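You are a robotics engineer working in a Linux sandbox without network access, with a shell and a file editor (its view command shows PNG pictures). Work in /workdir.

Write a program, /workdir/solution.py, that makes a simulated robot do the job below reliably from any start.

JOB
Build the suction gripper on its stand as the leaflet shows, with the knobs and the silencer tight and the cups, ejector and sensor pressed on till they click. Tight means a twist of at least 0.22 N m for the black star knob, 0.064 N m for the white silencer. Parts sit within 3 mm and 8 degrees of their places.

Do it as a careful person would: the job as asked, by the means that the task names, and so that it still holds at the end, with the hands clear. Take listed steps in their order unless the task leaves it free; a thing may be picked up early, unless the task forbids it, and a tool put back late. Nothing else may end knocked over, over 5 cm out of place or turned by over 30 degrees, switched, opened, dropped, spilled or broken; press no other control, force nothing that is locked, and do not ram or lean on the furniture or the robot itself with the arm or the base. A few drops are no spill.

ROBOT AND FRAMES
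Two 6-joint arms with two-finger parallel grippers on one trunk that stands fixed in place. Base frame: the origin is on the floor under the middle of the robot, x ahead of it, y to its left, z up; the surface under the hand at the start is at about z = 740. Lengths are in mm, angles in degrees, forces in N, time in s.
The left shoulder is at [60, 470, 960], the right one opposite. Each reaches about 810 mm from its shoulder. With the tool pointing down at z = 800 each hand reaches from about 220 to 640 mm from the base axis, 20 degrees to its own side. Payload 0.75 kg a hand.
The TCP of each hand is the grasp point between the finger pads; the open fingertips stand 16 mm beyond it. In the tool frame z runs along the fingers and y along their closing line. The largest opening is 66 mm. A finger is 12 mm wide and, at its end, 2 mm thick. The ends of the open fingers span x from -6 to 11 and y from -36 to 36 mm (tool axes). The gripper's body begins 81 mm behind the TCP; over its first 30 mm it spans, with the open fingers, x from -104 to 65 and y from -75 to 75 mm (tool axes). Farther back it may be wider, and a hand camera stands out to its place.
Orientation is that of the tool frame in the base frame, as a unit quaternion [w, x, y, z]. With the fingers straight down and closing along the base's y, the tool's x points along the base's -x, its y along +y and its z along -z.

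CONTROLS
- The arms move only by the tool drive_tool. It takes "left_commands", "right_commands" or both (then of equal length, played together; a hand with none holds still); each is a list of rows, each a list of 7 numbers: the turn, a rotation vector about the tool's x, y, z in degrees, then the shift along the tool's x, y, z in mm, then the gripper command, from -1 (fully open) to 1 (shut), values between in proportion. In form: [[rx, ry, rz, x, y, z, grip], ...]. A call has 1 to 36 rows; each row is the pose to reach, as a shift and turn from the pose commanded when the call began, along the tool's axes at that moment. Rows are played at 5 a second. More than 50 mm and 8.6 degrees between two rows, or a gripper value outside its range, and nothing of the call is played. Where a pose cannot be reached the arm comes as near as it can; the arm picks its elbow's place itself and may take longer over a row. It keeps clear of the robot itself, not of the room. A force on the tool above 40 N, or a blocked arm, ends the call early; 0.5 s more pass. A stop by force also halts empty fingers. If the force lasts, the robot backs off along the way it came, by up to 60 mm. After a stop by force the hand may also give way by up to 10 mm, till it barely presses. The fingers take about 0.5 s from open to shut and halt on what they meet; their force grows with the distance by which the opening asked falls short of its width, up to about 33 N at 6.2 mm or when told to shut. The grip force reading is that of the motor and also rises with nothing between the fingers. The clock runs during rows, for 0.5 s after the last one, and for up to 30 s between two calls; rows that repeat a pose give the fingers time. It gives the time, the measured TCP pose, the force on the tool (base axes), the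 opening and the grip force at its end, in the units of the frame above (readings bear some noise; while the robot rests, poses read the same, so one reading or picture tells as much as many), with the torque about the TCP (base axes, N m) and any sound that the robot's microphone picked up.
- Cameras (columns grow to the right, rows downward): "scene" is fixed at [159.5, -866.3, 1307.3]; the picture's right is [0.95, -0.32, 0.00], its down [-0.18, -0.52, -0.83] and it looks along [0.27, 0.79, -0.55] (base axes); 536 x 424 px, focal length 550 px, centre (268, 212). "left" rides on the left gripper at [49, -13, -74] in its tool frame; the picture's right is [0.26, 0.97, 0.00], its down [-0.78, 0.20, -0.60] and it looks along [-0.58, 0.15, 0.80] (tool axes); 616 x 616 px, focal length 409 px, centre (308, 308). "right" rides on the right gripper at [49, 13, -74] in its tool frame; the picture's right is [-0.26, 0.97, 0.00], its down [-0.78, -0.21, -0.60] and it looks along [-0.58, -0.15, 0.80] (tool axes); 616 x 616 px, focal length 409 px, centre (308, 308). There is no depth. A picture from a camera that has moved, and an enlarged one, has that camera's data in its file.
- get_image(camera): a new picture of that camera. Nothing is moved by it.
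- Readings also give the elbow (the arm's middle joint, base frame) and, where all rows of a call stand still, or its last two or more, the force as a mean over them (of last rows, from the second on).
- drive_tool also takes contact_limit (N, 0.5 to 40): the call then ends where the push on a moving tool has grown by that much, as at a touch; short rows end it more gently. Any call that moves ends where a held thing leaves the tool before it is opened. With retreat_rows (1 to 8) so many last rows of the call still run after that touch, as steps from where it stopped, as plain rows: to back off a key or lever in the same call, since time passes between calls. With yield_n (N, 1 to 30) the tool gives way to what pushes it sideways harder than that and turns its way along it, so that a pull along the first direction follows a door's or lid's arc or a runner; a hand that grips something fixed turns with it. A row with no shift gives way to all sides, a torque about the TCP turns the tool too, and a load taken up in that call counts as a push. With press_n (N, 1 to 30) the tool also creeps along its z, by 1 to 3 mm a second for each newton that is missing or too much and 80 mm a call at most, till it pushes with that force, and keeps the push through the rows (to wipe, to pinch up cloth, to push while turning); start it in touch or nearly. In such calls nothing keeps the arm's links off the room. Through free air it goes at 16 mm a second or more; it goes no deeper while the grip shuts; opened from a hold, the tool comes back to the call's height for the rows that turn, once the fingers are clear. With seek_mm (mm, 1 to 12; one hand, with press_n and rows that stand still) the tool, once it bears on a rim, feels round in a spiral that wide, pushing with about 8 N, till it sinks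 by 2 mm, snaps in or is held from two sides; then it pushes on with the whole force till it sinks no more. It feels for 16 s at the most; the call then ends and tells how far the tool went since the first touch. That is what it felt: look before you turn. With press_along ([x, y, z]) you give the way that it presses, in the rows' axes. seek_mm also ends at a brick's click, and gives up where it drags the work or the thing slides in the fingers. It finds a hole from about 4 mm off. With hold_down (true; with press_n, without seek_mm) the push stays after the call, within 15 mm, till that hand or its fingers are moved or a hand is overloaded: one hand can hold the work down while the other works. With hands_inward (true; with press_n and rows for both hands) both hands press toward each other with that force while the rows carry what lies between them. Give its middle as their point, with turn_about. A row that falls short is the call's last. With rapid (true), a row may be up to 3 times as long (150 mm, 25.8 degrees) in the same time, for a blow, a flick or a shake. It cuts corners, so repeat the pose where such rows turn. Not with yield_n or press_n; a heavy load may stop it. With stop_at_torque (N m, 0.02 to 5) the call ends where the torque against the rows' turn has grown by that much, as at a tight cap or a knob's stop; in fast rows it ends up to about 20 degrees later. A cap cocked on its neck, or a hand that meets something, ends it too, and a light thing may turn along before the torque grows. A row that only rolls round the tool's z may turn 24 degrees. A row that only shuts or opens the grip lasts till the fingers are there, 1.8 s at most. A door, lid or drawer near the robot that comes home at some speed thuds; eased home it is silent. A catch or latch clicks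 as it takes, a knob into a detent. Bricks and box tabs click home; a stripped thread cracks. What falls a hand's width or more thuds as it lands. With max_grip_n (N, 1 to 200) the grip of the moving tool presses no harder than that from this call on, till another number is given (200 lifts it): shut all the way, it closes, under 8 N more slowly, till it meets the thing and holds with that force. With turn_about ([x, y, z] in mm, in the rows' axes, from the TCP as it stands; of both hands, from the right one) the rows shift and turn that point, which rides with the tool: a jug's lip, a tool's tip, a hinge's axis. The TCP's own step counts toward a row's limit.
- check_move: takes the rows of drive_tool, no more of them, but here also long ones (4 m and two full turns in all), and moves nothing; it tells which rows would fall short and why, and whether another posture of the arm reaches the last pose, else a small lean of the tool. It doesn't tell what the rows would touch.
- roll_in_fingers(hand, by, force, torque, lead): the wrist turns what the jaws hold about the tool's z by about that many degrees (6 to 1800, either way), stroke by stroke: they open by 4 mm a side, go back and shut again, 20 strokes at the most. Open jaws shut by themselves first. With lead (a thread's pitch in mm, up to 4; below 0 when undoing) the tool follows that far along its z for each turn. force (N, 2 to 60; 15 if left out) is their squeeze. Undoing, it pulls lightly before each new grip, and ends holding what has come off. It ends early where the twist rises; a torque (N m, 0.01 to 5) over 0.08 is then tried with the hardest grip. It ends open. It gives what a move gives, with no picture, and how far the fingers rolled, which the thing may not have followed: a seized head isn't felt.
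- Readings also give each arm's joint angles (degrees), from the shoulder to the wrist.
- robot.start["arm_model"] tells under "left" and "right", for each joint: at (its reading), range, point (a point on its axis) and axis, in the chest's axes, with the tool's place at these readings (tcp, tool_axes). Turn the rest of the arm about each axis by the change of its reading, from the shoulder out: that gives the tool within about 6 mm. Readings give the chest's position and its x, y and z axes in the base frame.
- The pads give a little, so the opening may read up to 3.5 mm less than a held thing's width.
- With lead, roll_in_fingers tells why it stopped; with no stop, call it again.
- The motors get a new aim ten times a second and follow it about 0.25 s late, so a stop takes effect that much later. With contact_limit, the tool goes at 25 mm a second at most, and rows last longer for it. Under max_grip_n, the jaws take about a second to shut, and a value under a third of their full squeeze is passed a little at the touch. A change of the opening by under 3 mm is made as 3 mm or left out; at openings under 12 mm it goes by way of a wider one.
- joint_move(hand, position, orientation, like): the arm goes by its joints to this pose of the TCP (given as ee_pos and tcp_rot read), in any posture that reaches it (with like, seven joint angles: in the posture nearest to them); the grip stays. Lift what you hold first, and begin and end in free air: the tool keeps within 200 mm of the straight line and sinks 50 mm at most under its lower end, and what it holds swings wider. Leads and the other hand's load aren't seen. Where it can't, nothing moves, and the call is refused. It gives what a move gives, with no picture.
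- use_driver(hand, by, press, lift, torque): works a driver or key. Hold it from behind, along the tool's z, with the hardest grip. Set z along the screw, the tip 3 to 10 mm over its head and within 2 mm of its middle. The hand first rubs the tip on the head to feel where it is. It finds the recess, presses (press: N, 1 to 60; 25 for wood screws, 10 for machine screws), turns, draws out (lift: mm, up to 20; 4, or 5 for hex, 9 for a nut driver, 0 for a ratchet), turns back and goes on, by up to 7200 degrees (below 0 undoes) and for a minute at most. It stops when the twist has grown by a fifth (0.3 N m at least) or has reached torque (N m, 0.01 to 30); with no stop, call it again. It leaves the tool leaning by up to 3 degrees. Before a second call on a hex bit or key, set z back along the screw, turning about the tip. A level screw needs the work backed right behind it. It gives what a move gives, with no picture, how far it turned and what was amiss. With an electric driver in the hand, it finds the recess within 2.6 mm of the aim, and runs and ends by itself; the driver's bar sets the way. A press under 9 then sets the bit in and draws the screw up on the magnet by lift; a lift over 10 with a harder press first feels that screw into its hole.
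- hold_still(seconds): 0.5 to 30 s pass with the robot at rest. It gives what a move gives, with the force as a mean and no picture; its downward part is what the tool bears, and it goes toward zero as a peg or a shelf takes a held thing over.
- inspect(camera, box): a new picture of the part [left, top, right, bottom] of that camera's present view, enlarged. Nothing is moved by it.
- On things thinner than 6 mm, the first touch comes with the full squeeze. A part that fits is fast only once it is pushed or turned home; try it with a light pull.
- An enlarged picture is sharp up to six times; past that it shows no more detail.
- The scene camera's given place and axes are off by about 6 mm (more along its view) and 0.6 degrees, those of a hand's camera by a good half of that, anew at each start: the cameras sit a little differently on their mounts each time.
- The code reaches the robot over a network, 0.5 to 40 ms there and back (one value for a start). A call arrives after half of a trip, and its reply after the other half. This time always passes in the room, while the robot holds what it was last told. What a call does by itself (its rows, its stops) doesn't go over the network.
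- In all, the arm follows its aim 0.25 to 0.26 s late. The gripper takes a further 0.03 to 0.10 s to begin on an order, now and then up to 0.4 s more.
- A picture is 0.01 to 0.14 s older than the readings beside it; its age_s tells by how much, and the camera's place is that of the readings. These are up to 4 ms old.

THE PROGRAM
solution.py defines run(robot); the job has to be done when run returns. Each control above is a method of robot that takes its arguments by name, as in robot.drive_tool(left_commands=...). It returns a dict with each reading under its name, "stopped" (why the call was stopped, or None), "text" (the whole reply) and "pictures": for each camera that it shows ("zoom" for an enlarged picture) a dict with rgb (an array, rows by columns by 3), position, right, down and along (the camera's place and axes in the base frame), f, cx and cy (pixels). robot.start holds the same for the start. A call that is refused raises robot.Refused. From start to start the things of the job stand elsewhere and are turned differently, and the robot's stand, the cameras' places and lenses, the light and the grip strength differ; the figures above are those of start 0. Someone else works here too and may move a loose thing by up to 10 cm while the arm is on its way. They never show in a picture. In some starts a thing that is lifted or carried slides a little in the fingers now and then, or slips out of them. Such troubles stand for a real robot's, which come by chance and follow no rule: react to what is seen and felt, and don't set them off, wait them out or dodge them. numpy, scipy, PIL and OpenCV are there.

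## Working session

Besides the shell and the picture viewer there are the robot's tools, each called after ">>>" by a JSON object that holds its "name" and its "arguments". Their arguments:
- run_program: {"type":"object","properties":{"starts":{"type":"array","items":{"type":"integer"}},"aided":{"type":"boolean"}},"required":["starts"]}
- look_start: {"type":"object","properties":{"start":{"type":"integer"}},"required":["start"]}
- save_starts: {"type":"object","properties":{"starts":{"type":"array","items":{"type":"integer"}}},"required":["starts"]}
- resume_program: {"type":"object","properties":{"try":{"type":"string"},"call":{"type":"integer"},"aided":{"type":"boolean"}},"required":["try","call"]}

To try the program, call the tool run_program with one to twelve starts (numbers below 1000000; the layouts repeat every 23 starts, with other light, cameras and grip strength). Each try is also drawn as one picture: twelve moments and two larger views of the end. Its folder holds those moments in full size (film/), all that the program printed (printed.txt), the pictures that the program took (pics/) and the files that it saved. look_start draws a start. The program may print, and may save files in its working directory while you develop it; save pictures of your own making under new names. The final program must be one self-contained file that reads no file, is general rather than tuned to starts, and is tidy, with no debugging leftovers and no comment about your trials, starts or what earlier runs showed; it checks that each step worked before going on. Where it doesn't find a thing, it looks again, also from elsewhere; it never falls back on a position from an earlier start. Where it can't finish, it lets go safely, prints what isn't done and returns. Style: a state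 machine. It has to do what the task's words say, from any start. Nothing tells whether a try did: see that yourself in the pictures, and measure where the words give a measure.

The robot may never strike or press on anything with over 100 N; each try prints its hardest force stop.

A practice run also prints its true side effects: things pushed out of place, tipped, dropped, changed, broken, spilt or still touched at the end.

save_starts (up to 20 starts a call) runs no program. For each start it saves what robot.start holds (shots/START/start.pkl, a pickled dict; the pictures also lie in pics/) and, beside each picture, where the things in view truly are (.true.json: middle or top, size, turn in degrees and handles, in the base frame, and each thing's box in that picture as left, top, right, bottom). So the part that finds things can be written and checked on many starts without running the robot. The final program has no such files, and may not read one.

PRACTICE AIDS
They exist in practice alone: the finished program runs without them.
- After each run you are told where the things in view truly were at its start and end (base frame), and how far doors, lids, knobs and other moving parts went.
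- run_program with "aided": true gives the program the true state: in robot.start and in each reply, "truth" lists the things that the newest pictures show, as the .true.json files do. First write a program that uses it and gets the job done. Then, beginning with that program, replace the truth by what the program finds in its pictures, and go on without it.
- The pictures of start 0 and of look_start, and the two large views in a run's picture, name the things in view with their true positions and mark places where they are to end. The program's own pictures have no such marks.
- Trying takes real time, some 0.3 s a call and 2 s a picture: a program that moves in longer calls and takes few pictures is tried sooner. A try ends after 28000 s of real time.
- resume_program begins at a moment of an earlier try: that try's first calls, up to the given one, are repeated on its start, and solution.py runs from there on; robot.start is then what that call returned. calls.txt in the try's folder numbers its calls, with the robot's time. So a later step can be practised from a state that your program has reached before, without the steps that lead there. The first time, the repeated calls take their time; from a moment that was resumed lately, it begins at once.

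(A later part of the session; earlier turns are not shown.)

View /workdir/m.png

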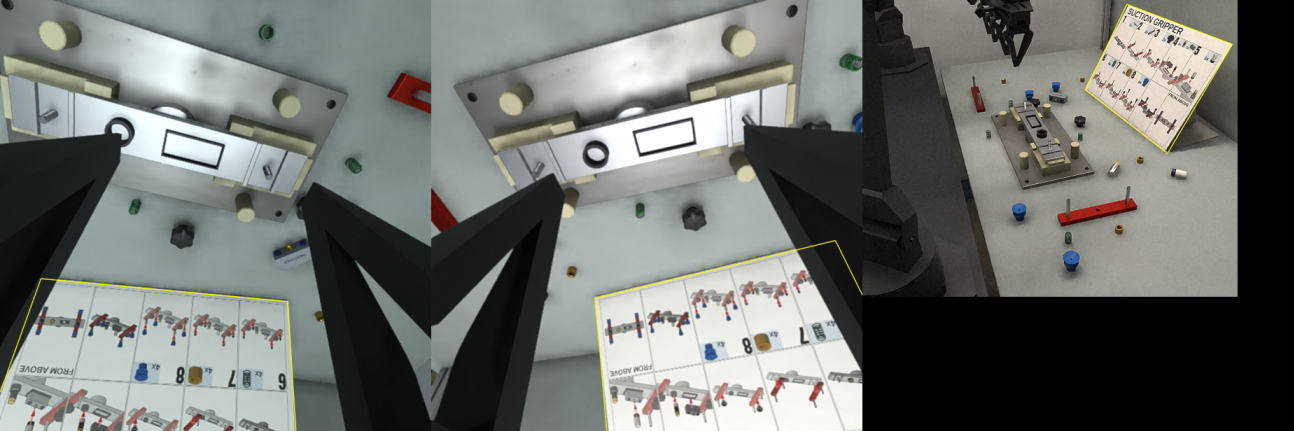

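```bash
cd /workdir; ls dev; cat dev/p1_geom.py
```

```text
P5.pkl
P6.pkl
ana0.py
ana1.py
ana10.py
ana2.py
ana3.py
ana4.py
ana5.py
ana6.py
ana7.py
ana8.py
ana9.py
base0.py
dv.py
e1.py
e2.py
e3.py
e4.py
e5.py
e6.py
e7.py
e8.py
mock.py
obs10.pkl
old_kin.py
p1_geom.py
p2_vision.py
p3_kin.py
p4_arm.py
runs
shots
standfits.pkl
t1.py
t2.py
t3.py
t4.py
t5.py
t6.py
t7.py
t8.py
"""Builds the suction gripper on its stand, in the order of the leaflet.

The hand cameras fit solid models of the stand, the parts and the fingers to the edges in their pictures.
These fits calibrate the arms and guide every grasp and every insertion. A state machine takes each part
from the table to its seat, checks the outcome and repeats the steps that failed.
Lengths are in mm, angles in degrees, forces in N.
"""
import cv2
import numpy as np
from scipy.optimize import least_squares
from scipy.spatial import ConvexHull
from scipy.spatial.transform import Rotation

TABLE = 740.0
TIP = np.array([3.6, 0.0, 15.5])  # middle between the fingertips, in the tool frame
EX, EY, EZ = np.eye(3)
norm = np.linalg.norm


# ---------------------------------------------------------------- poses

def turn(vector):
    """Rotation matrix of a rotation vector."""
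    return cv2.Rodrigues(np.radians(np.asarray(vector, float)))[0]


def turn_vector(matrix):
    return np.degrees(Rotation.from_matrix(matrix[:3, :3]).as_rotvec())


def nearest_rotation(axes):
    left, _, right = np.linalg.svd(np.array(axes, float).T)
    return left @ right


def pose(position=(0, 0, 0), rotation=np.eye(3)):
    result = np.eye(4)
    result[:3, :3], result[:3, 3] = rotation, position
    return result


def shift(x=0.0, y=0.0, z=0.0):
    return pose((x, y, z))


def spin(x=0.0, y=0.0, z=0.0):
    return pose(rotation=turn((x, y, z)))


def step(vector):
    """Pose made of a rotation vector and a shift."""
    return pose(vector[3:6], turn(vector[:3]))


def step_vector(transform):
    return np.r_[turn_vector(transform), transform[:3, 3]]


def inv(transform):
    rotation = transform[:3, :3].T
    return pose(-rotation @ transform[:3, 3], rotation)


def apply(transform, points):
    return np.asarray(points, float) @ transform[:3, :3].T + transform[:3, 3]


def unit(vector):
    return vector / np.maximum(norm(vector, axis=-1, keepdims=True), 1e-9)


def wrap(angle, period=360.0):
    return (angle + period / 2) % period - period / 2


def heading(vector):
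    return float(np.degrees(np.arctan2(vector[1], vector[0])))


def angle_between(a, b):
    return float(np.degrees(np.arccos(np.clip(unit(a) @ unit(b), -1, 1))))


def align(a, b):
    """Smallest rotation that takes direction a to direction b."""
    return turn(unit(np.cross(a, b)) * angle_between(a, b))


def tool_down(position, yaw):
    """Tool pose with the fingers down; the hand camera looks along the heading yaw."""
    return pose(position, turn((0, 0, yaw)) @ np.diag([-1.0, 1.0, -1.0]))


# ---------------------------------------------------------------- solids

class Solid:
    """A convex body of one material."""

    def __init__(self, material, corners):
        self.material = material
        self.corners = np.asarray(corners, float)
        self.hull = ConvexHull(self.corners)
        self.planes = np.unique(self.hull.equations.round(5), axis=0)


def surface(solids, spacing):
    """Points spread over the faces of solids."""
    points = [solid.corners for solid in solids]
    for solid in solids:
        for a, b, c in solid.corners[solid.hull.simplices]:
            count = int(norm([b - a, c - a, c - b], axis=1).max() / spacing) + 1
            i, j = np.tril_indices(count + 1)
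            points.append(a + (np.outer(i - j, b - a) + np.outer(j, c - a)) / count)
    points = np.vstack(points)
    return points[np.unique(np.floor(points / spacing), axis=0, return_index=True)[1]]


def box(material, xs, ys, zs):
    return Solid(material, [(x, y, z) for x in xs for y in ys for z in zs])


def round_solid(material, rings, centre=(0, 0), sides=24):
    """A solid of revolution through the given (radius, height) rings."""
    angles = np.arange(sides) * 2 * np.pi / sides
    circle = np.c_[np.cos(angles), np.sin(angles)] * 2 / (1 + np.cos(np.pi / sides))
    return Solid(material, np.vstack([np.c_[centre + r * circle, np.full(sides, z)] for r, z in rings]))


def rod(material, radius, bottom, top, centre=(0, 0), sides=24):
    return round_solid(material, [(radius, bottom), (radius, top)], centre, sides)


def finger_tips(width, material="unknown"):
    """The tapered ends of both fingers in the tool frame."""
    tip = [(x, y, TIP[2]) for x in (-1.3, 8.5) for y in (0.1, 1.7)]
    root = [(x, y, -40.0) for x in (-21.7, 19.3) for y in (5.7, 26.3)]
    return [Solid(material, [(x, side * (width / 2 + y), z) for x, y, z in tip + root]) for side in (1, -1)]


def finger_roots(width):
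    """The thick ends of both fingers, which hide the lower part of a hand camera's picture."""
    section = [(-24, -36), (19, -38), (27, -43), (31, -52), (28, -62), (-24, -78), (18, -78)]
    return [Solid("unknown", [(x, side * (width / 2 + y), z) for x, z in section for y in (5, 30)]) for side in (1, -1)]


FINGER = np.vstack([surface(finger_tips(0)[:1], 4.0), surface(finger_roots(0)[:1], 10.0)])
PALM = surface([box("unknown", (-36, 40), (-78, 78), (-112, -78)), box("unknown", (30, 70), (-32, 32), (-112, -60)),
                box("unknown", (-108, -25), (-48, 48), (-150, -94)), rod("unknown", 50, -240, -112, sides=8)], 16.0)


def hand_points(width):
    """Points on the hand's surface in the tool frame."""
    finger = FINGER + (0, width / 2, 0)
    return np.vstack([finger, finger * (1, -1, 1), PALM])


# ---------------------------------------------------------------- the stand and the parts

PLATE, BEAM = 11.0, 50.0  # tops of the stand's plate and of the beam, above the table
STUD_Y, PIN_X, FRAME_Y, RING_Y = 110.0, 66.0, 28.0, -46.0
BAR, PIN_TOP = 10.0, 58.0  # heights on a cross arm


def stand_solids():
    solids = [box("metal", (-90, 90), (-180, 180), (3, PLATE)),
              box("metal", (-24, 24), (-149, 149), (BEAM - 1.5, BEAM)),
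              box("unknown", (-24, 24), (-149, 149), (35, BEAM - 1.5)),
              rod("unknown", 32, PLATE, 35, sides=12)]
    for end in (1, -1):
        solids += [box("cream", (-35.8, 35.8), (end * 60.3, end * 159.7), (PLATE, 35)),
                   box("cream", (-20, 20), (end * 150.5, end * 159.7), (35, 44)),
                   rod("unknown", 4.2, BEAM, BEAM + 25, (0, end * STUD_Y), 8),
                   box("black", (end * 11.8, end * 13.9), (FRAME_Y - 30.9, FRAME_Y + 30.9), (BEAM, BEAM + 5.5)),
                   box("black", (-13.9, 13.9), (FRAME_Y + end * 28.8, FRAME_Y + end * 30.9), (BEAM, BEAM + 5.5))]
        for side in (1, -1):
            solids += [rod("cream", 10.8, PLATE, BEAM - 1, (side * PIN_X, end * STUD_Y), 16),
                       rod("black", 4.8, PLATE, PLATE + 0.4, (side * 75, end * 165), 12),
                       box("cream", (side * 25.5, side * 35.8), (end * 60.3, end * 84.7), (35, 44)),
                       box("unknown", (-24, 24), end * STUD_Y + side * np.array([13.6, 17.5]), (BEAM, BEAM + 3))]
    for start in range(0, 360, 30):
        angles = np.radians([start, start + 15, start + 30])
        wall = [(13.4, a) for a in angles] + [(10.1, a) for a in angles[::2]]
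        solids.append(Solid("black", [(r * np.cos(a), RING_Y + r * np.sin(a), z)
                                      for r, a in wall for z in (BEAM, BEAM + 12)]))
    return solids


def star(radius, centre, sides):
    return round_solid("black", [(radius - 1, 12.6), (radius, 13.6), (radius, 22.6), (radius - 3.6, 26)], centre, sides)


STAND = stand_solids()
SHEET = np.array([420.0, 297.0, 35.0])  # the leaflet's width and height, and how far it leans back
SHEET_RISE = SHEET[1] * np.array([np.sin(np.radians(SHEET[2])), 0, np.cos(np.radians(SHEET[2]))])
LEAFLET = [Solid("white", [corner + (0, side * SHEET[0] / 2, 0) for side in (1, -1)
                           for corner in (np.zeros(3), SHEET_RISE, SHEET_RISE * (1, 1, 0))])]

# Each part stands on the origin of its frame with z up, as it sits in the finished gripper.
SHAPES = {
    "arm": [box("red", (-85, 85), (-13, 13), (0, BAR))]
    + [round_solid("steel", [(3.9, BAR), (3.9, PIN_TOP - 1.5), (2.5, PIN_TOP)], (x, 0), 16) for x in (PIN_X, -PIN_X)],
    "knob": [rod("black", 9, 0, 12.6), star(14.5, (0, 0), 24)]
    + [star(5.5, turn((0, 0, angle))[:2, 0] * 11.5, 12) for angle in range(0, 360, 60)],
    "sensor": [round_solid("steel", [(8, 0), (9, 1), (9, 36)]), round_solid("yellow", [(8.4, 36), (8.4, 43.3), (7.7, 44)])],
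    "ejector": [box("grey", (-28, 28), (-11, 11), (0, 26)), round_solid("brass", [(3.6, 26), (3.6, 33.7), (2.4, 35)])]
    + [rod("navy", 5.5, 26, 29, (x, 0), 16) for x in (20, -20)],
    "silencer": [rod("black", 9, 0, 9.5), round_solid("white", [(8.9, 9.5), (8.9, 32.5), (7.9, 33.6)])],
    "spring": [rod("green", 6.5, 0, 22)],
    "collar": [rod("brass", 8, 0, 12)],
    "cup": [rod("blue", 8.9, 0, 12.4)] + [round_solid("blue", [(9, z - 3), (13.45, z), (9, z + 3)]) for z in (15.4, 21.5)]
    + [round_solid("blue", [(9, 23.5), (14.9, 28.5), (14.9, 29)])],
}
```

```bash
cd /workdir; cat dev/p2_vision.py dev/p3_kin.py
```

```text
# ---------------------------------------------------------------- edges in pictures

# Look of each material: red against green, yellow against blue, brightness.
LOOKS = {
    "table": (-0.04, 0.0, 0.0), "metal": (0.0, -0.02, 0.0), "steel": (0.0, 0.0, 0.0),
    "cream": (0.0, 0.17, 0.0), "brass": (0.25, 0.75, 0.0), "yellow": (0.2, 0.75, 0.0),
    "red": (1.2, 0.5, 0.0), "blue": (-0.45, -0.85, 0.0), "navy": (-0.05, -0.6, 0.0), "green": (-0.6, 0.1, 0.0),
    "grey": (0.0, -0.11, 0.0), "white": (0.0, 0.0, 0.15), "black": (0.0, 0.0, -0.4), "unknown": (0.0, 0.0, 0.0),
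}


def edge_strength(change, contrast):
    """How much a change of look across an edge (0 to 1) speaks for an edge with the expected contrast."""
    expected = (change * contrast).sum(-1) / np.maximum((contrast ** 2).sum(-1), 0.02)
    return np.maximum(np.tanh(expected / 0.3), 0.6 * np.tanh(norm(change, axis=-1) / 0.05) * (expected > -0.1))


class View:
    """A picture with its optics; points are given in the camera's frame."""

    def __init__(self, picture, gains=(1.0, 1.0, 1.0)):
        self.rgb = picture["rgb"]
        self.f = float(picture["f"])
        self.centre = np.array([picture["cx"], picture["cy"]]) - 0.5
        self.read = pose(picture["position"], nearest_rotation([picture[k] for k in ("right", "down", "along")]))
        self.size = np.array(self.rgb.shape[1::-1])
        self.colour = cv2.GaussianBlur(self.rgb.astype(np.float32), (0, 0), 0.7) * np.float32(gains)
        red, green, blue = cv2.split(self.colour)
        self.light = (red + green + blue) / 3
        level = self.light + 18
        self.looks = cv2.merge([(red - green) / level, ((red + green) / 2 - blue) / level, 0.3 * np.log(level)])

    def project(self, points):
        points = np.asarray(points, float)
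        return self.centre + self.f * points[..., :2] / np.maximum(points[..., 2:], 1.0)

    def rays(self, pixels):
        pixels = np.asarray(pixels, float)
        return np.concatenate([(pixels - self.centre) / self.f, np.ones(pixels.shape[:-1] + (1,))], axis=-1)

    def inside(self, pixels, margin=0.0):
        return np.all((pixels >= margin) & (pixels <= self.size - 1 - margin), axis=-1)

    def sample(self, image, pixels):
        pixels = np.float32(pixels)
        return cv2.remap(image, pixels[..., 0], pixels[..., 1], cv2.INTER_LINEAR, borderMode=cv2.BORDER_REPLICATE)

    def strips(self, image, pixels, normals, offsets):
        """The image along each normal, averaged over a strip three pixels wide."""
        lines = pixels[:, None] + offsets[None, :, None] * normals[:, None]
        tangents = (normals[:, ::-1] * (1, -1))[:, None]
        return sum(self.sample(image, lines + side * tangents) for side in (-1, 0, 1)) / 3

    def cast(self, bodies, pixels):
        """Index of the first solid behind each pixel (-1 for none), counted through the (solids, pose) bodies."""
        rays = self.rays(pixels)
        depth, hit, index = np.full(len(rays), np.inf), np.full(len(rays), -1), -1
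        for solids, place in bodies:
            eye, local = inv(place)[:3, 3], rays @ place[:3, :3]
            for solid in solids:
                index += 1
                corners = apply(place, solid.corners)
                if corners[:, 2].max() < 2:
                    continue
                near = np.arange(len(rays))
                if corners[:, 2].min() > 2:
                    outline = self.project(corners)
                    near = np.flatnonzero(np.all((pixels >= outline.min(0)) & (pixels <= outline.max(0)), axis=1))
                if not len(near):
                    continue
                slope = local[near] @ solid.planes[:, :3].T
                crossing = -(solid.planes[:, :3] @ eye + solid.planes[:, 3]) / np.where(slope == 0, 1e-12, slope)
                enter = np.where(slope < 0, crossing, 0).max(1)
                leave = np.where(slope >= 0, crossing, np.inf).min(1)
                first = (enter < leave) & (enter < depth[near])
                depth[near[first]], hit[near[first]] = enter[first], index
        return hit

    def outline(self, bodies, spacing=5.0):
        """Visible outline points of the first body: place in that body, normal in the picture, expected contrast."""
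        solids, place = bodies[0]
        points, normals, owners, sources = [], [], [], []
        for index, solid in enumerate(solids):
            corners = apply(place, solid.corners)
            pixels = self.project(corners)
            outside = np.any(pixels.max(0) < 0) or np.any(pixels.min(0) > self.size)
            if outside or corners[:, 2].min() < 15 or solid.material == "unknown":
                continue
            start = cv2.convexHull(np.float32(pixels), returnPoints=False).ravel()
            end = np.roll(start, -1)
            sides = pixels[end] - pixels[start]
            reached = np.r_[0, np.cumsum(norm(sides, axis=1))]
            count = max(8, int(reached[-1] / spacing))
            along = (np.arange(count) + 0.5) * reached[-1] / count
            side = np.searchsorted(reached, along) - 1
            share = ((along - reached[side]) / (reached[side + 1] - reached[side]))[:, None]
            points.append(solid.corners[start[side]] * (1 - share) + solid.corners[end[side]] * share)
            normals.append(unit(sides[side][:, ::-1] * (1, -1)))
            owners.append(np.full(count, index))
            sources.append(np.c_[np.full(count, index), start[side], end[side], share])
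        if not points:
            return np.zeros((0, 3)), np.zeros((0, 2)), np.zeros((0, 3))
        points, normals, owners, sources = map(np.concatenate, (points, normals, owners, sources))
        pixels = self.project(apply(place, points))
        keep = self.inside(pixels, 4)
        points, normals, owners, pixels, sources = (a[keep] for a in (points, normals, owners, pixels, sources))
        offsets = (-0.6, -1.8, 0.6, 2.5)
        hits = self.cast(bodies, np.vstack([pixels + d * normals for d in offsets])).reshape(len(offsets), -1)
        names = np.array([s.material for group, _ in bodies for s in group] + ["table"])
        looks = np.array([LOOKS[name] for name in names])
        contrast = looks[hits[0]] - looks[hits[2]]
        keep = (hits[0] == owners) & (names[hits[0]] == names[hits[1]]) & (names[hits[2]] == names[hits[3]])
        inner, outer = names[hits[0]], names[hits[2]]
        keep &= ((norm(contrast, axis=1) > 0.09) | (inner == "steel")) & (inner != outer) & (outer != "unknown")
        self.sources = sources[keep]
        return points[keep], normals[keep], contrast[keep]

    def edges(self, pixels, normals, contrast, reach):
        """Offset along each normal to the likeliest edge, and how clear that edge is."""
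        offsets = np.arange(-reach - 1.5, reach + 1.51, 0.5)
        looks = self.strips(self.looks, pixels, normals, offsets)
        strength = edge_strength(looks[:, :-4] - looks[:, 4:], contrast[:, None])
        peaks = (strength[:, 1:-1] >= strength[:, :-2]) & (strength[:, 1:-1] >= strength[:, 2:])
        strength, offsets = strength[:, 1:-1] * peaks, offsets[3:-3]
        best, rows = (strength * (1 - 0.4 * (offsets / reach) ** 2)).argmax(1), np.arange(len(pixels))
        clarity, found = np.clip((strength[rows, best] - 0.15) / 0.5, 0, 1), offsets[best]
        # Plain colours mix evenly across an edge, so they place it without bias.
        colours = self.strips(self.colour, pixels + found[:, None] * normals, normals, np.arange(-2.5, 2.51, 0.5))
        profile = np.einsum("ijk,ik->ij", colours, unit(colours[:, 1] - colours[:, -2]))
        drop = profile[:, :-2] - profile[:, 2:]
        best = drop[:, 1:-1].argmax(1) + 1
        before, top, after = drop[rows, best - 1], drop[rows, best], drop[rows, best + 1]
        fine = np.clip(0.5 * (before - after) / np.minimum(before - 2 * top + after, -1e-6), -0.5, 0.5)
        return found + 0.5 * (best - 4 + fine), clarity

    def slide(self, bodies, reach):
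        """Moves the first body across the line of sight, by up to reach pixels, to where its outline fits best."""
        place = bodies[0][1]
        points, normals, contrast = self.outline(bodies, 4.0)
        if len(points) < 8:
            return place, 0.0
        points, normals, contrast = (a[::len(points) // 120 + 1] for a in (points, normals, contrast))
        seen = apply(place, points)
        steps = np.arange(-(reach // 1.5), reach // 1.5 + 1) * 1.5
        moves = np.stack(np.meshgrid(steps, steps), axis=-1).reshape(-1, 2)
        pixels, across = self.project(seen)[:, None] + moves, 1.3 * normals[:, None]
        change = self.sample(self.looks, pixels - across) - self.sample(self.looks, pixels + across)
        merit = edge_strength(change, contrast[:, None]).mean(0) * (1 - 0.1 * (norm(moves, axis=1) / reach) ** 2)
        best = merit.argmax()
        return shift(*moves[best] * seen[:, 2].mean() / self.f) @ place, float(merit[best])


class Fit:
    """Pose of a body in the camera's frame, refined from a guess by the edges of its outline.

    spread is the guess's uncertainty about and along the axes of the frame `axes` (given in the body).
    """

    def __init__(self, view, solids, guess, spread, others=(), reaches=(6, 3, 2), axes=np.eye(4), start=None, spacing=4.0):
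        prior = np.diag(1 / np.square(np.asarray(spread, float)))
        self.place, self.information = guess if start is None else start, prior
        self.count, self.support, self.error = 0, 0.0, np.inf
        for reach in reaches:
            points, normals, contrast = view.outline([(solids, self.place), *others], spacing)
            if len(points) < 8:
                self.count, self.support = len(points), 0.0
                return
            pixels = view.project(apply(self.place, points))
            offsets, clarity = view.edges(pixels, normals, contrast, reach)
            targets = (pixels * normals).sum(1) + offsets
            local = apply(inv(axes), points)
            for scale in np.geomspace(max(reach / 2, 0.6), max(reach / 6, 0.6), 5):
                frame = self.place @ axes
                seen = apply(frame, local)
                miss = targets - (view.project(seen) * normals).sum(1)
                slope = np.c_[normals, -(normals * seen[:, :2]).sum(1) / seen[:, 2]] * view.f / seen[:, 2:]
                slope = slope @ frame[:3, :3]
                slope = np.c_[np.radians(np.cross(local, slope)), slope]
                weight = 0.6 * clarity / (1 + (miss / scale) ** 2) ** 2 / (1 + scale ** 2)
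                self.information = prior + (slope.T * weight) @ slope
                pull = prior @ step_vector(inv(guess @ axes) @ frame)
                change = np.linalg.solve(self.information, slope.T @ (weight * miss) - pull)
                self.place = frame @ step(change) @ inv(axes)
        good = (clarity > 0.3) & (abs(miss) < 1.3)
        self.count, self.support = int(good.sum()), float(good.mean())
        self.error = float(np.sqrt(np.mean(miss[good] ** 2))) if good.any() else np.inf
        self.marks = points, normals, targets, good

    @property
    def spread(self):
        return np.sqrt(np.diag(np.linalg.inv(self.information)))


# ---------------------------------------------------------------- arm kinematics

JOINTS = [0, 1, 3, 4, 5, 6]  # the moving ones among the seven that are read


def turns(axis, angles):
    """Rotation matrices about one coordinate axis (0, 1 or 2) for an array of angles."""
    angles = np.radians(angles)
    i, j = (axis + 1) % 3, (axis + 2) % 3
    result = np.zeros(np.shape(angles) + (3, 3))
    result[..., axis, axis] = 1
    result[..., i, i] = result[..., j, j] = np.cos(angles)
    result[..., j, i], result[..., i, j] = np.sin(angles), -np.sin(angles)
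    return result


class Chain:
    """Closed-form kinematics of one arm: waist, shoulder, elbow and a spherical wrist. Works on arrays of poses."""

    def __init__(self, model, chest):
        home, self.limits, axes, points = (np.array(model[key], float)[JOINTS] for key in ("at", "range", "axis", "point"))
        self.shoulder = points[1] + chest
        tool = pose(np.array(model["tcp"]) + chest, nearest_rotation(model["tool_axes"]))
        upper, fore = points[2] - points[1], points[4] - points[2]
        self.upper, self.fore = norm(upper), norm(fore)
        self.wrist = apply(inv(tool), points[4] + chest)
        waist = heading(points[4] - points[1])
        plane = turns(2, waist)
        self.signs = np.sign((axes * [EZ, plane[:, 1], plane[:, 1], fore, plane[:, 1], tool[:3, 2]]).sum(1))
        first, second = (-heading((link @ plane)[::2]) for link in (upper, fore))
        self.zero = np.r_[waist, first, second - first, self.signs[3:] * home[3:]] - self.signs * home
        self.flange = np.eye(3)
        self.flange = self.forward(home)[:3, :3].T @ tool[:3, :3]

    def links(self, joints):
        """Places of the elbow and the wrist, and the forearm's axes."""
        angles = self.zero + self.signs * joints
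        plane = turns(2, angles[..., 0])
        forearm = plane @ turns(1, angles[..., 1] + angles[..., 2])
        elbow = self.shoulder + self.upper * (plane @ turns(1, angles[..., 1]))[..., 0]
        return elbow, elbow + self.fore * forearm[..., 0], forearm

    def forward(self, joints):
        angles = self.zero + self.signs * joints
        _, wrist, forearm = self.links(joints)
        rotation = forearm @ turns(0, angles[..., 3]) @ turns(1, angles[..., 4]) @ turns(0, angles[..., 5]) @ self.flange
        result = np.zeros(wrist.shape[:-1] + (4, 4))
        result[..., :3, :3], result[..., :3, 3], result[..., 3, 3] = rotation, wrist - rotation @ self.wrist, 1
        return result

    def inverse(self, tools):
        """Joint angles with the elbow up and the wrist bent forward; NaN where a pose is out of reach."""
        reach = tools[..., :3, 3] + tools[..., :3, :3] @ self.wrist - self.shoulder
        distance = norm(reach, axis=-1)
        waist = np.degrees(np.arctan2(reach[..., 1], reach[..., 0]))
        slope = -np.degrees(np.arcsin(reach[..., 2] / distance))
        cosines = [(a ** 2 + distance ** 2 - b ** 2) / (2 * a * distance)
                   for a, b in ((self.upper, self.fore), (self.fore, self.upper))]
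        first, second = np.degrees(np.arccos(np.where(np.abs(cosines) <= 1, cosines, np.nan)))
        forearm = turns(2, waist) @ turns(1, slope + second)
        hand = np.swapaxes(forearm, -1, -2) @ tools[..., :3, :3] @ self.flange.T
        wrist = np.degrees([np.arctan2(hand[..., 1, 0], -hand[..., 2, 0]), np.arccos(np.clip(hand[..., 0, 0], -1, 1)),
                            np.arctan2(hand[..., 0, 1], hand[..., 0, 2])])
        return wrap((np.stack([waist, slope - first, first + second, *wrist], axis=-1) - self.zero) * self.signs)
```

```bash
cd /workdir; cat dev/p4_arm.py dev/t2.py dev/dv.py dev/mock.py
```

```text
# ---------------------------------------------------------------- moving an arm

OPEN = 66.0  # widest opening of the fingers
REACH = 596.0  # farthest that the wrist is sent from the shoulder
SLACK = np.array([0.3, 0.5, 0.55, 0.2, 0.25, 0.25])  # how far friction lets each joint trail its command


class Arm:
    """One arm with its fingers and its camera. Poses are true ones; joint angles are those that the motors read."""

    def __init__(self, robot, side):
        self.robot, self.side = robot, side
        self.chain = Chain(robot.start["arm_model"][side], np.round(robot.start["chest position"]))
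        self.offsets = np.zeros(6)  # true joint angles minus read ones
        self.take(robot.start)
        self.given_mount = inv(self.chain.forward(self.joints)) @ View(robot.start["pictures"][side]).read
        self.mount = self.given_mount  # the camera in the tool frame
        self.gains = np.ones(3)
        self.command = self.joints
        self.sense = np.zeros(6)  # the way that each joint moved last
        self.opening = OPEN

    def take(self, reply):
        self.reply = reply
        w, x, y, z = reply[self.side + "_tcp_rot"]
        self.joints = self.chain.inverse(pose(reply[self.side + "_ee_pos"], Rotation.from_quat([x, y, z, w]).as_matrix()))
        read = np.array(reply[self.side + "_joint angles"])[JOINTS]
        if not abs(self.joints - read).max() < 1:
            self.joints = read
        self.width = reply[self.side + "_grip_width"]
        return reply

    def forward(self, joints):
        return self.chain.forward(joints + self.offsets)

    @property
    def tool(self):
        return self.forward(self.joints)

    def stretch(self, tools):
        """Distance from the shoulder to the wrist."""
        return norm(tools[..., :3, 3] + tools[..., :3, :3] @ self.chain.wrist - self.chain.shoulder, axis=-1)

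    def solve(self, tools):
        """Joint angles for tool poses; NaN where the arm would come too near to one of its limits."""
        joints = self.chain.inverse(tools) - self.offsets
        free = np.all((joints > self.chain.limits[:, 0] + 3) & (joints < self.chain.limits[:, 1] - 3), axis=-1)
        free &= (joints[..., 4] > 8) & (joints[..., 2] < 165) & (abs(joints[..., 3]) < 110)
        free &= (abs(joints[..., 5]) < 100) | (joints[..., 4] < 100)
        return np.where((free & (self.stretch(tools) < REACH))[..., None], joints, np.nan)

    def lag(self, joints):
        """How far the command has to lead each joint, against friction and the arm's weight."""
        leverage = max(0.0, norm((self.chain.links(joints)[1] - self.chain.shoulder)[:2]) - 300) / 275
        return self.sense * SLACK + leverage * np.array([0, 0.35 * self.sense[1] - 0.75, 0, 0, 0, 0])

    def recover_command(self, share=1.0):
        """Infers the command that the robot holds from where its joints have come to rest."""
        self.command = self.command + share * (self.joints + self.lag(self.joints) - self.command)

    def play(self, commands, **options):
        """Sends joint commands, one for each row, in as few calls as the rows allow."""
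        commands = list(commands)
        while commands:
            origin, rows = inv(self.chain.forward(self.command)), []
            while commands and len(rows) < 36 and (not rows or norm(rows[-1][:3]) < 100):
                self.command = commands.pop(0)
                row = step_vector(origin @ self.chain.forward(self.command))
                rows.append([*map(float, row), 1 - 2 * self.opening / OPEN])
            self.take(self.robot.drive_tool(**{self.side + "_commands": rows}, **options))
            if self.reply["stopped"]:
                self.recover_command()
                return False
        return True

    def between(self, start, end, speed):
        """Joint commands from start to end that begin and finish gently; speed is in mm a row."""
        tools = self.chain.forward(np.linspace(start, end, 9))
        steps = np.array([step_vector(inv(a) @ b) for a, b in zip(tools, tools[1:])])
        length = 8 * max(norm(steps[:, 3:], axis=1).max() / speed, norm(steps[:, :3], axis=1).max() / 6.5)
        shares = np.linspace(0, 1, int(1.5 * length) + 2)[1:, None]
        return list(start + (end - start) * shares ** 2 * (3 - 2 * shares))

    def follow(self, waypoints, speed=45.0, rest=0, trust=1.0, **options):
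        """Moves through joint waypoints. trust is how much of the remaining error is put down to the command."""
        commands, last, command = [], self.joints, self.command
        for joints in waypoints:
            moving = abs(joints - last) > 0.3
            self.sense = np.where(moving, np.sign(joints - last), self.sense)
            commands += self.between(command, joints + self.lag(joints), speed)
            last, command = joints, commands[-1]
        arrived = self.play(commands + [command] * rest, **options)
        if arrived:
            self.recover_command(trust * moving)
        return arrived

    def settle(self, target, direction, tolerance=0.9):
        """Comes to rest on the target, with every joint arriving the way it will go on along the direction."""
        goal, before = (self.chain.inverse(shift(*-back * direction) @ target) - self.offsets for back in (0, 3))
        motion = 6 * (goal - before)
        sense = np.where(motion < -0.1, -1.0, 1.0)
        wind = sense * np.maximum(abs(motion), 0.7)
        for attempt in range(6):
            self.sense = -sense
            commands = self.between(self.command, goal - wind + self.lag(goal), 30.0)
            self.sense = sense
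            commands += commands[-1:] + [goal - wind * share + self.lag(goal) for share in (0.6, 0.3, 0.1, 0, 0)]
            if not self.play(commands):
                return False
            miss = self.tool[:3, 3] - target[:3, 3]
            self.recover_command(0.6 if attempt else 0.9)
            if norm(np.cross(miss, direction)) < tolerance * (1 + 0.1 * attempt) and abs(miss @ direction) < 3.5:
                return True
        return norm(miss) < 4

    def advance(self, target, speed=6.0, **options):
        """Goes on in a straight line after settling; the joints that have nothing to do are relaxed."""
        start = self.tool
        change = step_vector(inv(start) @ target)
        shares = np.linspace(0, 1, int(norm(change[3:]) / speed) + 2)[1:]
        path = self.chain.inverse(np.array([start @ step(change * share) for share in shares])) - self.offsets
        path = path[np.isfinite(path[:, 0])]
        if not len(path):
            return False
        motion = path[-1] - self.joints
        self.sense = np.where(abs(motion) > 0.25, np.sign(motion), 0.0)
        commands = [joints + self.lag(joints) for joints in path]
        return self.play(commands + commands[-1:], **options)

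    def set_opening(self, opening, **options):
        self.opening = float(np.clip(opening, 0, OPEN))
        self.play([self.command] * 2, **options)

    def hand(self):
        """The fingers as bodies in the camera's frame."""
        return finger_tips(self.width + 2) + finger_roots(self.width), inv(self.mount)

    def picture(self, picture=None):
        view = View(picture or self.robot.get_image(camera=self.side)["pictures"][self.side], self.gains)
        view.arm, view.width = self, self.width
        view.joints = self.chain.inverse(view.read @ inv(self.given_mount))
        if not abs(view.joints - self.joints).max() < 3:
            view.joints = self.joints
        return view
from dv import *
import time
def top_view(view,camera,image,height,xs,ys):
    grid=np.stack(np.broadcast_arrays(xs[None,:],ys[:,None],height),axis=-1)
    pixels=view.project(apply(inv(camera),grid))
    return view.sample(image,pixels),view.inside(pixels)
def stand_guesses(view,camera):
    xs,ys=np.arange(150,700,1.5),np.arange(-350,350,1.5)
    light,_=top_view(view,camera,view.light,TABLE+BEAM+4,xs,ys)
    around=cv2.morphologyEx(light,cv2.MORPH_CLOSE,np.ones((11,11)))
    lines=cv2.GaussianBlur((around-light)/(around+30),(0,0),1.5)
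    found=[]
    level=np.sqrt(np.maximum(cv2.blur(lines**2,(101,101))-cv2.blur(lines,(101,101))**2,0)+0.02**2)[50:-50,50:-50]
    for yaw in range(0,360,5):
        mark=np.zeros((101,101),np.float32)
        corners=[(x,FRAME_Y+y,0) for x,y in((13,30),(-13,30),(-13,-30),(13,-30))]
        *frame,ring=np.int32(np.round(apply(spin(z=yaw),corners+[(0,RING_Y,0)])[:,:2]/1.5+50))
        cv2.polylines(mark,[np.array(frame)],True,1.0,2);cv2.circle(mark,tuple(ring),8,1.0,3)
        mark=cv2.GaussianBlur(mark,(0,0),1.5)
        _,score,_,(i,j)=cv2.minMaxLoc(cv2.matchTemplate(lines,mark,cv2.TM_CCOEFF)/(level*mark.std()*mark.size))
        found.append((score,yaw,xs[i+50],ys[j+50]))
    return sorted(found,reverse=True)[:3]
ims=[];lab=[]
for st in range(20):
    d=pickle.load(open(f'shots/{st}/start.pkl','rb'))
    for sd in ('left','right','scene'):
        v=View(d['pictures'][sd]);t=time.time()
        g=stand_guesses(v,v.read)[0]
        G=inv(v.read)@pose((g[2],g[3],TABLE),turn((0,0,g[1])))
        f=Fit(v,STAND,G,[5,5,5,5,5,20],[(finger_tips(68)+finger_roots(66),inv(MOUNT.get(sd,shift(z=900))))],reaches=(12,9,6,4,3,2),axes=shift(z=BEAM))
        S=v.read@f.place
        if f.support>.6: print(st,sd,np.round(g,2),f.count,round(f.support,2),step_vector(S),round(time.time()-t,2))
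        if sd=='left': ims.append(draw(v,[(STAND,f.place)],f));lab.append(st)
sheet(ims,cols=5,scale=.5,labels=lab)
import sys,pickle,json,glob,os
_D=os.path.dirname(os.path.abspath(__file__))
for _f in sorted(glob.glob(_D+'/p[0-9]_*.py')): exec(compile(open(_f).read(),_f,'exec'))
from PIL import Image
np.set_printoptions(precision=2,suppress=True,linewidth=170)
def draw(view,bodies,fit=None,scale=1,spacing=3.0):
    im=cv2.resize(view.rgb,None,fx=scale,fy=scale,interpolation=cv2.INTER_CUBIC)
    if fit is not None and hasattr(fit,'marks'):
        pts,_,_,good=fit.marks
    else:
        pts=view.outline(bodies,spacing)[0];good=np.ones(len(pts),bool)
    for u,g in zip(view.project(apply(bodies[0][1],pts)),good):
        cv2.circle(im,tuple(np.int32(((u+0.5)*scale-0.5)*16)),12,(0,255,0) if g else (255,0,255),-1,cv2.LINE_AA,4)
    return im
def wire(im,view,solids,place,col=(255,255,0),scale=1):
    for s in solids:
        c=apply(place,s.corners)
        if c[:,2].min()<5: continue
        h=cv2.convexHull(np.float32((view.project(c)+0.5)*scale-0.5))
        cv2.polylines(im,[np.int32(h*16)],True,col,1,cv2.LINE_AA,4)
    return im
def sheet(ims,out='/workdir/m.png',cols=3,scale=1.0,labels=None):
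    H=max(i.shape[0] for i in ims);W=max(i.shape[1] for i in ims);rows=(len(ims)+cols-1)//cols
    m=np.zeros((H*rows,W*cols,3),np.uint8)
    for k,i in enumerate(ims):
        y,x=k//cols*H,k%cols*W;m[y:y+i.shape[0],x:x+i.shape[1]]=i
        if labels: cv2.putText(m,str(labels[k]),(x+3,y+int(14/scale)),0,0.45/scale,(255,255,0),max(1,int(1/scale)),cv2.LINE_AA)
    if scale!=1: m=cv2.resize(m,None,fx=scale,fy=scale,interpolation=cv2.INTER_AREA)
    Image.fromarray(m).save(out)
def multifit(scene,P0,sig,views,reaches=(8,5,3,2,2),spacing=5.0,verbose=True):
    """scene(P,k)-> bodies for view k (first is fitted). P0 dict of arrays; sig dict of prior sigmas. keys ending in #k belong to view k"""
    keys=list(sig);P={k:np.array(v,float) for k,v in P0.items()}
    sizes=[P[k].size for k in keys];off=np.r_[0,np.cumsum(sizes)]
    x0=np.concatenate([P[k].ravel() for k in keys]);s=np.concatenate([np.broadcast_to(sig[k],P[k].shape).ravel() for k in keys])
    def un(x):
        Q=dict(P)
        for i,k in enumerate(keys): Q[k]=x[off[i]:off[i+1]].reshape(P[k].shape)
        return Q
    owner=np.concatenate([np.full(n,int(k.split('#')[1]) if '#' in k else -1) for k,n in zip(keys,sizes)])
    x=x0.copy()
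    def pix(Q,k,src):
        so,pl=scene(Q,k)[0]
        allc=np.vstack([t.corners for t in so]);o=np.r_[0,np.cumsum([len(t.corners) for t in so])][src[:,0].astype(int)]
        X=allc[o+src[:,1].astype(int)]*(1-src[:,3:])+allc[o+src[:,2].astype(int)]*src[:,3:]
        return views[k].project(apply(pl,X))
    for reach in reaches:
        M=[]
        Q=un(x)
        for k,v in enumerate(views):
            b=scene(Q,k);pts,n,c=v.outline(b,spacing)
            if len(pts)<5: M.append(None);continue
            u=v.project(apply(b[0][1],pts));o,cl=v.edges(u,n,c,reach);M.append((v.sources.copy(),n,(u*n).sum(1)+o,cl))
        ks=[k for k in range(len(views)) if M[k] is not None]
        def res(x,only=None):
            Q=un(x);return {k:M[k][2]-(pix(Q,k,M[k][0])*M[k][1]).sum(1) for k in ks if only is None or only<0 or only==k}
        r0=res(x);J={k:np.zeros((len(r0[k]),len(x))) for k in ks}
        for i in range(len(x)):
            d=np.zeros(len(x));d[i]=1e-2
            for k,r in res(x+d,owner[i]).items(): J[k][:,i]=(r0[k]-r)/1e-2
        J=np.vstack([J[k] for k in ks]);r=np.concatenate([r0[k] for k in ks]);cl=np.concatenate([M[k][3] for k in ks]);dx=np.zeros(len(x))
        for sc in np.geomspace(max(reach/2,.6),max(reach/6,.6),8):
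            m=r-J@dx;w=cl/(1+(m/sc)**2)**2/(1+sc**2)
            H=(J.T*w)@J+np.diag(1/s**2);dx=np.linalg.solve(H,J.T@(w*r)-(x-x0)/s**2)
        x=x+dx;m=r-J@dx
        if verbose: print('reach',reach,'n',len(r),'good',np.mean((abs(m)<1.3)&(cl>.3)).round(2),'med',np.median(abs(m)).round(2))
    return un(x),un(np.sqrt(np.diag(np.linalg.inv(H))))
MOUNT={'left':pose((48.4,-13,-74),turn((-31.12,-24.0,72.5))),'right':pose((48.4,13,-73.8),turn((-25.63,-33.37,100.87)))}
"""kinematic stand-in for the robot: checks rows, no pictures"""
import sys,runpy
from dv import *
from base0 import q2R,R2q
class Refused(Exception): pass
class Mock:
    Refused=Refused
    def __init__(s,st=0):
        s.start=pickle.load(open(f'/workdir/shots/{st}/start.pkl','rb'));s.r={k:v for k,v in s.start.items() if k not in('pictures','arm_model')}
        s.ch={d:Chain(s.start['arm_model'][d],np.array([0,0,960])) for d in('left','right')}
        s.T={d:pose(s.r[d+'_ee_pos'],q2R(s.r[d+'_tcp_rot'])) for d in s.ch};s.calls=0;s.rows=0;s.pics=0
    def put(s,d,T):
        q=s.ch[d].inverse(T);assert np.isfinite(q).all(),('unreachable',d,T[:3,3])
        assert (q>=s.ch[d].limits[:,0]).all() and (q<=s.ch[d].limits[:,1]).all(),('limit',q)
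        s.T[d]=T;s.r[d+'_ee_pos']=list(T[:3,3]);s.r[d+'_tcp_rot']=R2q(T[:3,:3]);s.r[d+'_joint angles']=list(np.insert(q,2,0))
    def drive_tool(s,**kw):
        s.calls+=1
        for d in s.ch:
            rows=kw.get(d+'_commands')
            if rows is None: continue
            json.dumps(kw);assert 1<=len(rows)<=36,len(rows);R=np.array(rows);D=np.diff(np.vstack([np.zeros(7),R]),axis=0);s.rows+=len(rows)
            assert norm(D[:,:3],axis=1).max()<=8.6 and norm(D[:,3:6],axis=1).max()<=50,D
            T0=s.T[d]
            for r in R: s.put(d,T0@step(r))
            s.r[d+'_grip_width']=33*(1-R[-1,6])
        return dict(s.r,pictures={})
    def joint_move(s,hand,position,orientation,**k):
        s.calls+=1;s.put(hand,pose(position,q2R(orientation)));return dict(s.r)
    def hold_still(s,**k): return dict(s.r)
    def roll_in_fingers(s,**k): return dict(s.r)
    def get_image(s,camera):
        s.pics+=1;p=dict(s.start['pictures'][camera])
        if camera in s.T:
            C=s.T[camera]@MOUNT[camera];p.update(position=C[:3,3],right=C[:3,0],down=C[:3,1],along=C[:3,2])
        return dict(pictures={camera:p})
    def inspect(s,camera,box): return dict(pictures={'zoom':s.get_image(camera)['pictures'][camera]})
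if __name__=='__main__':
    os.makedirs('/tmp/mock',exist_ok=True);os.chdir('/tmp/mock')
    m=Mock(int(sys.argv[1]) if len(sys.argv)>1 else 0);runpy.run_path('/workdir/solution.py')['run'](m);print('ok calls',m.calls,'rows',m.rows,'pics',m.pics)
```

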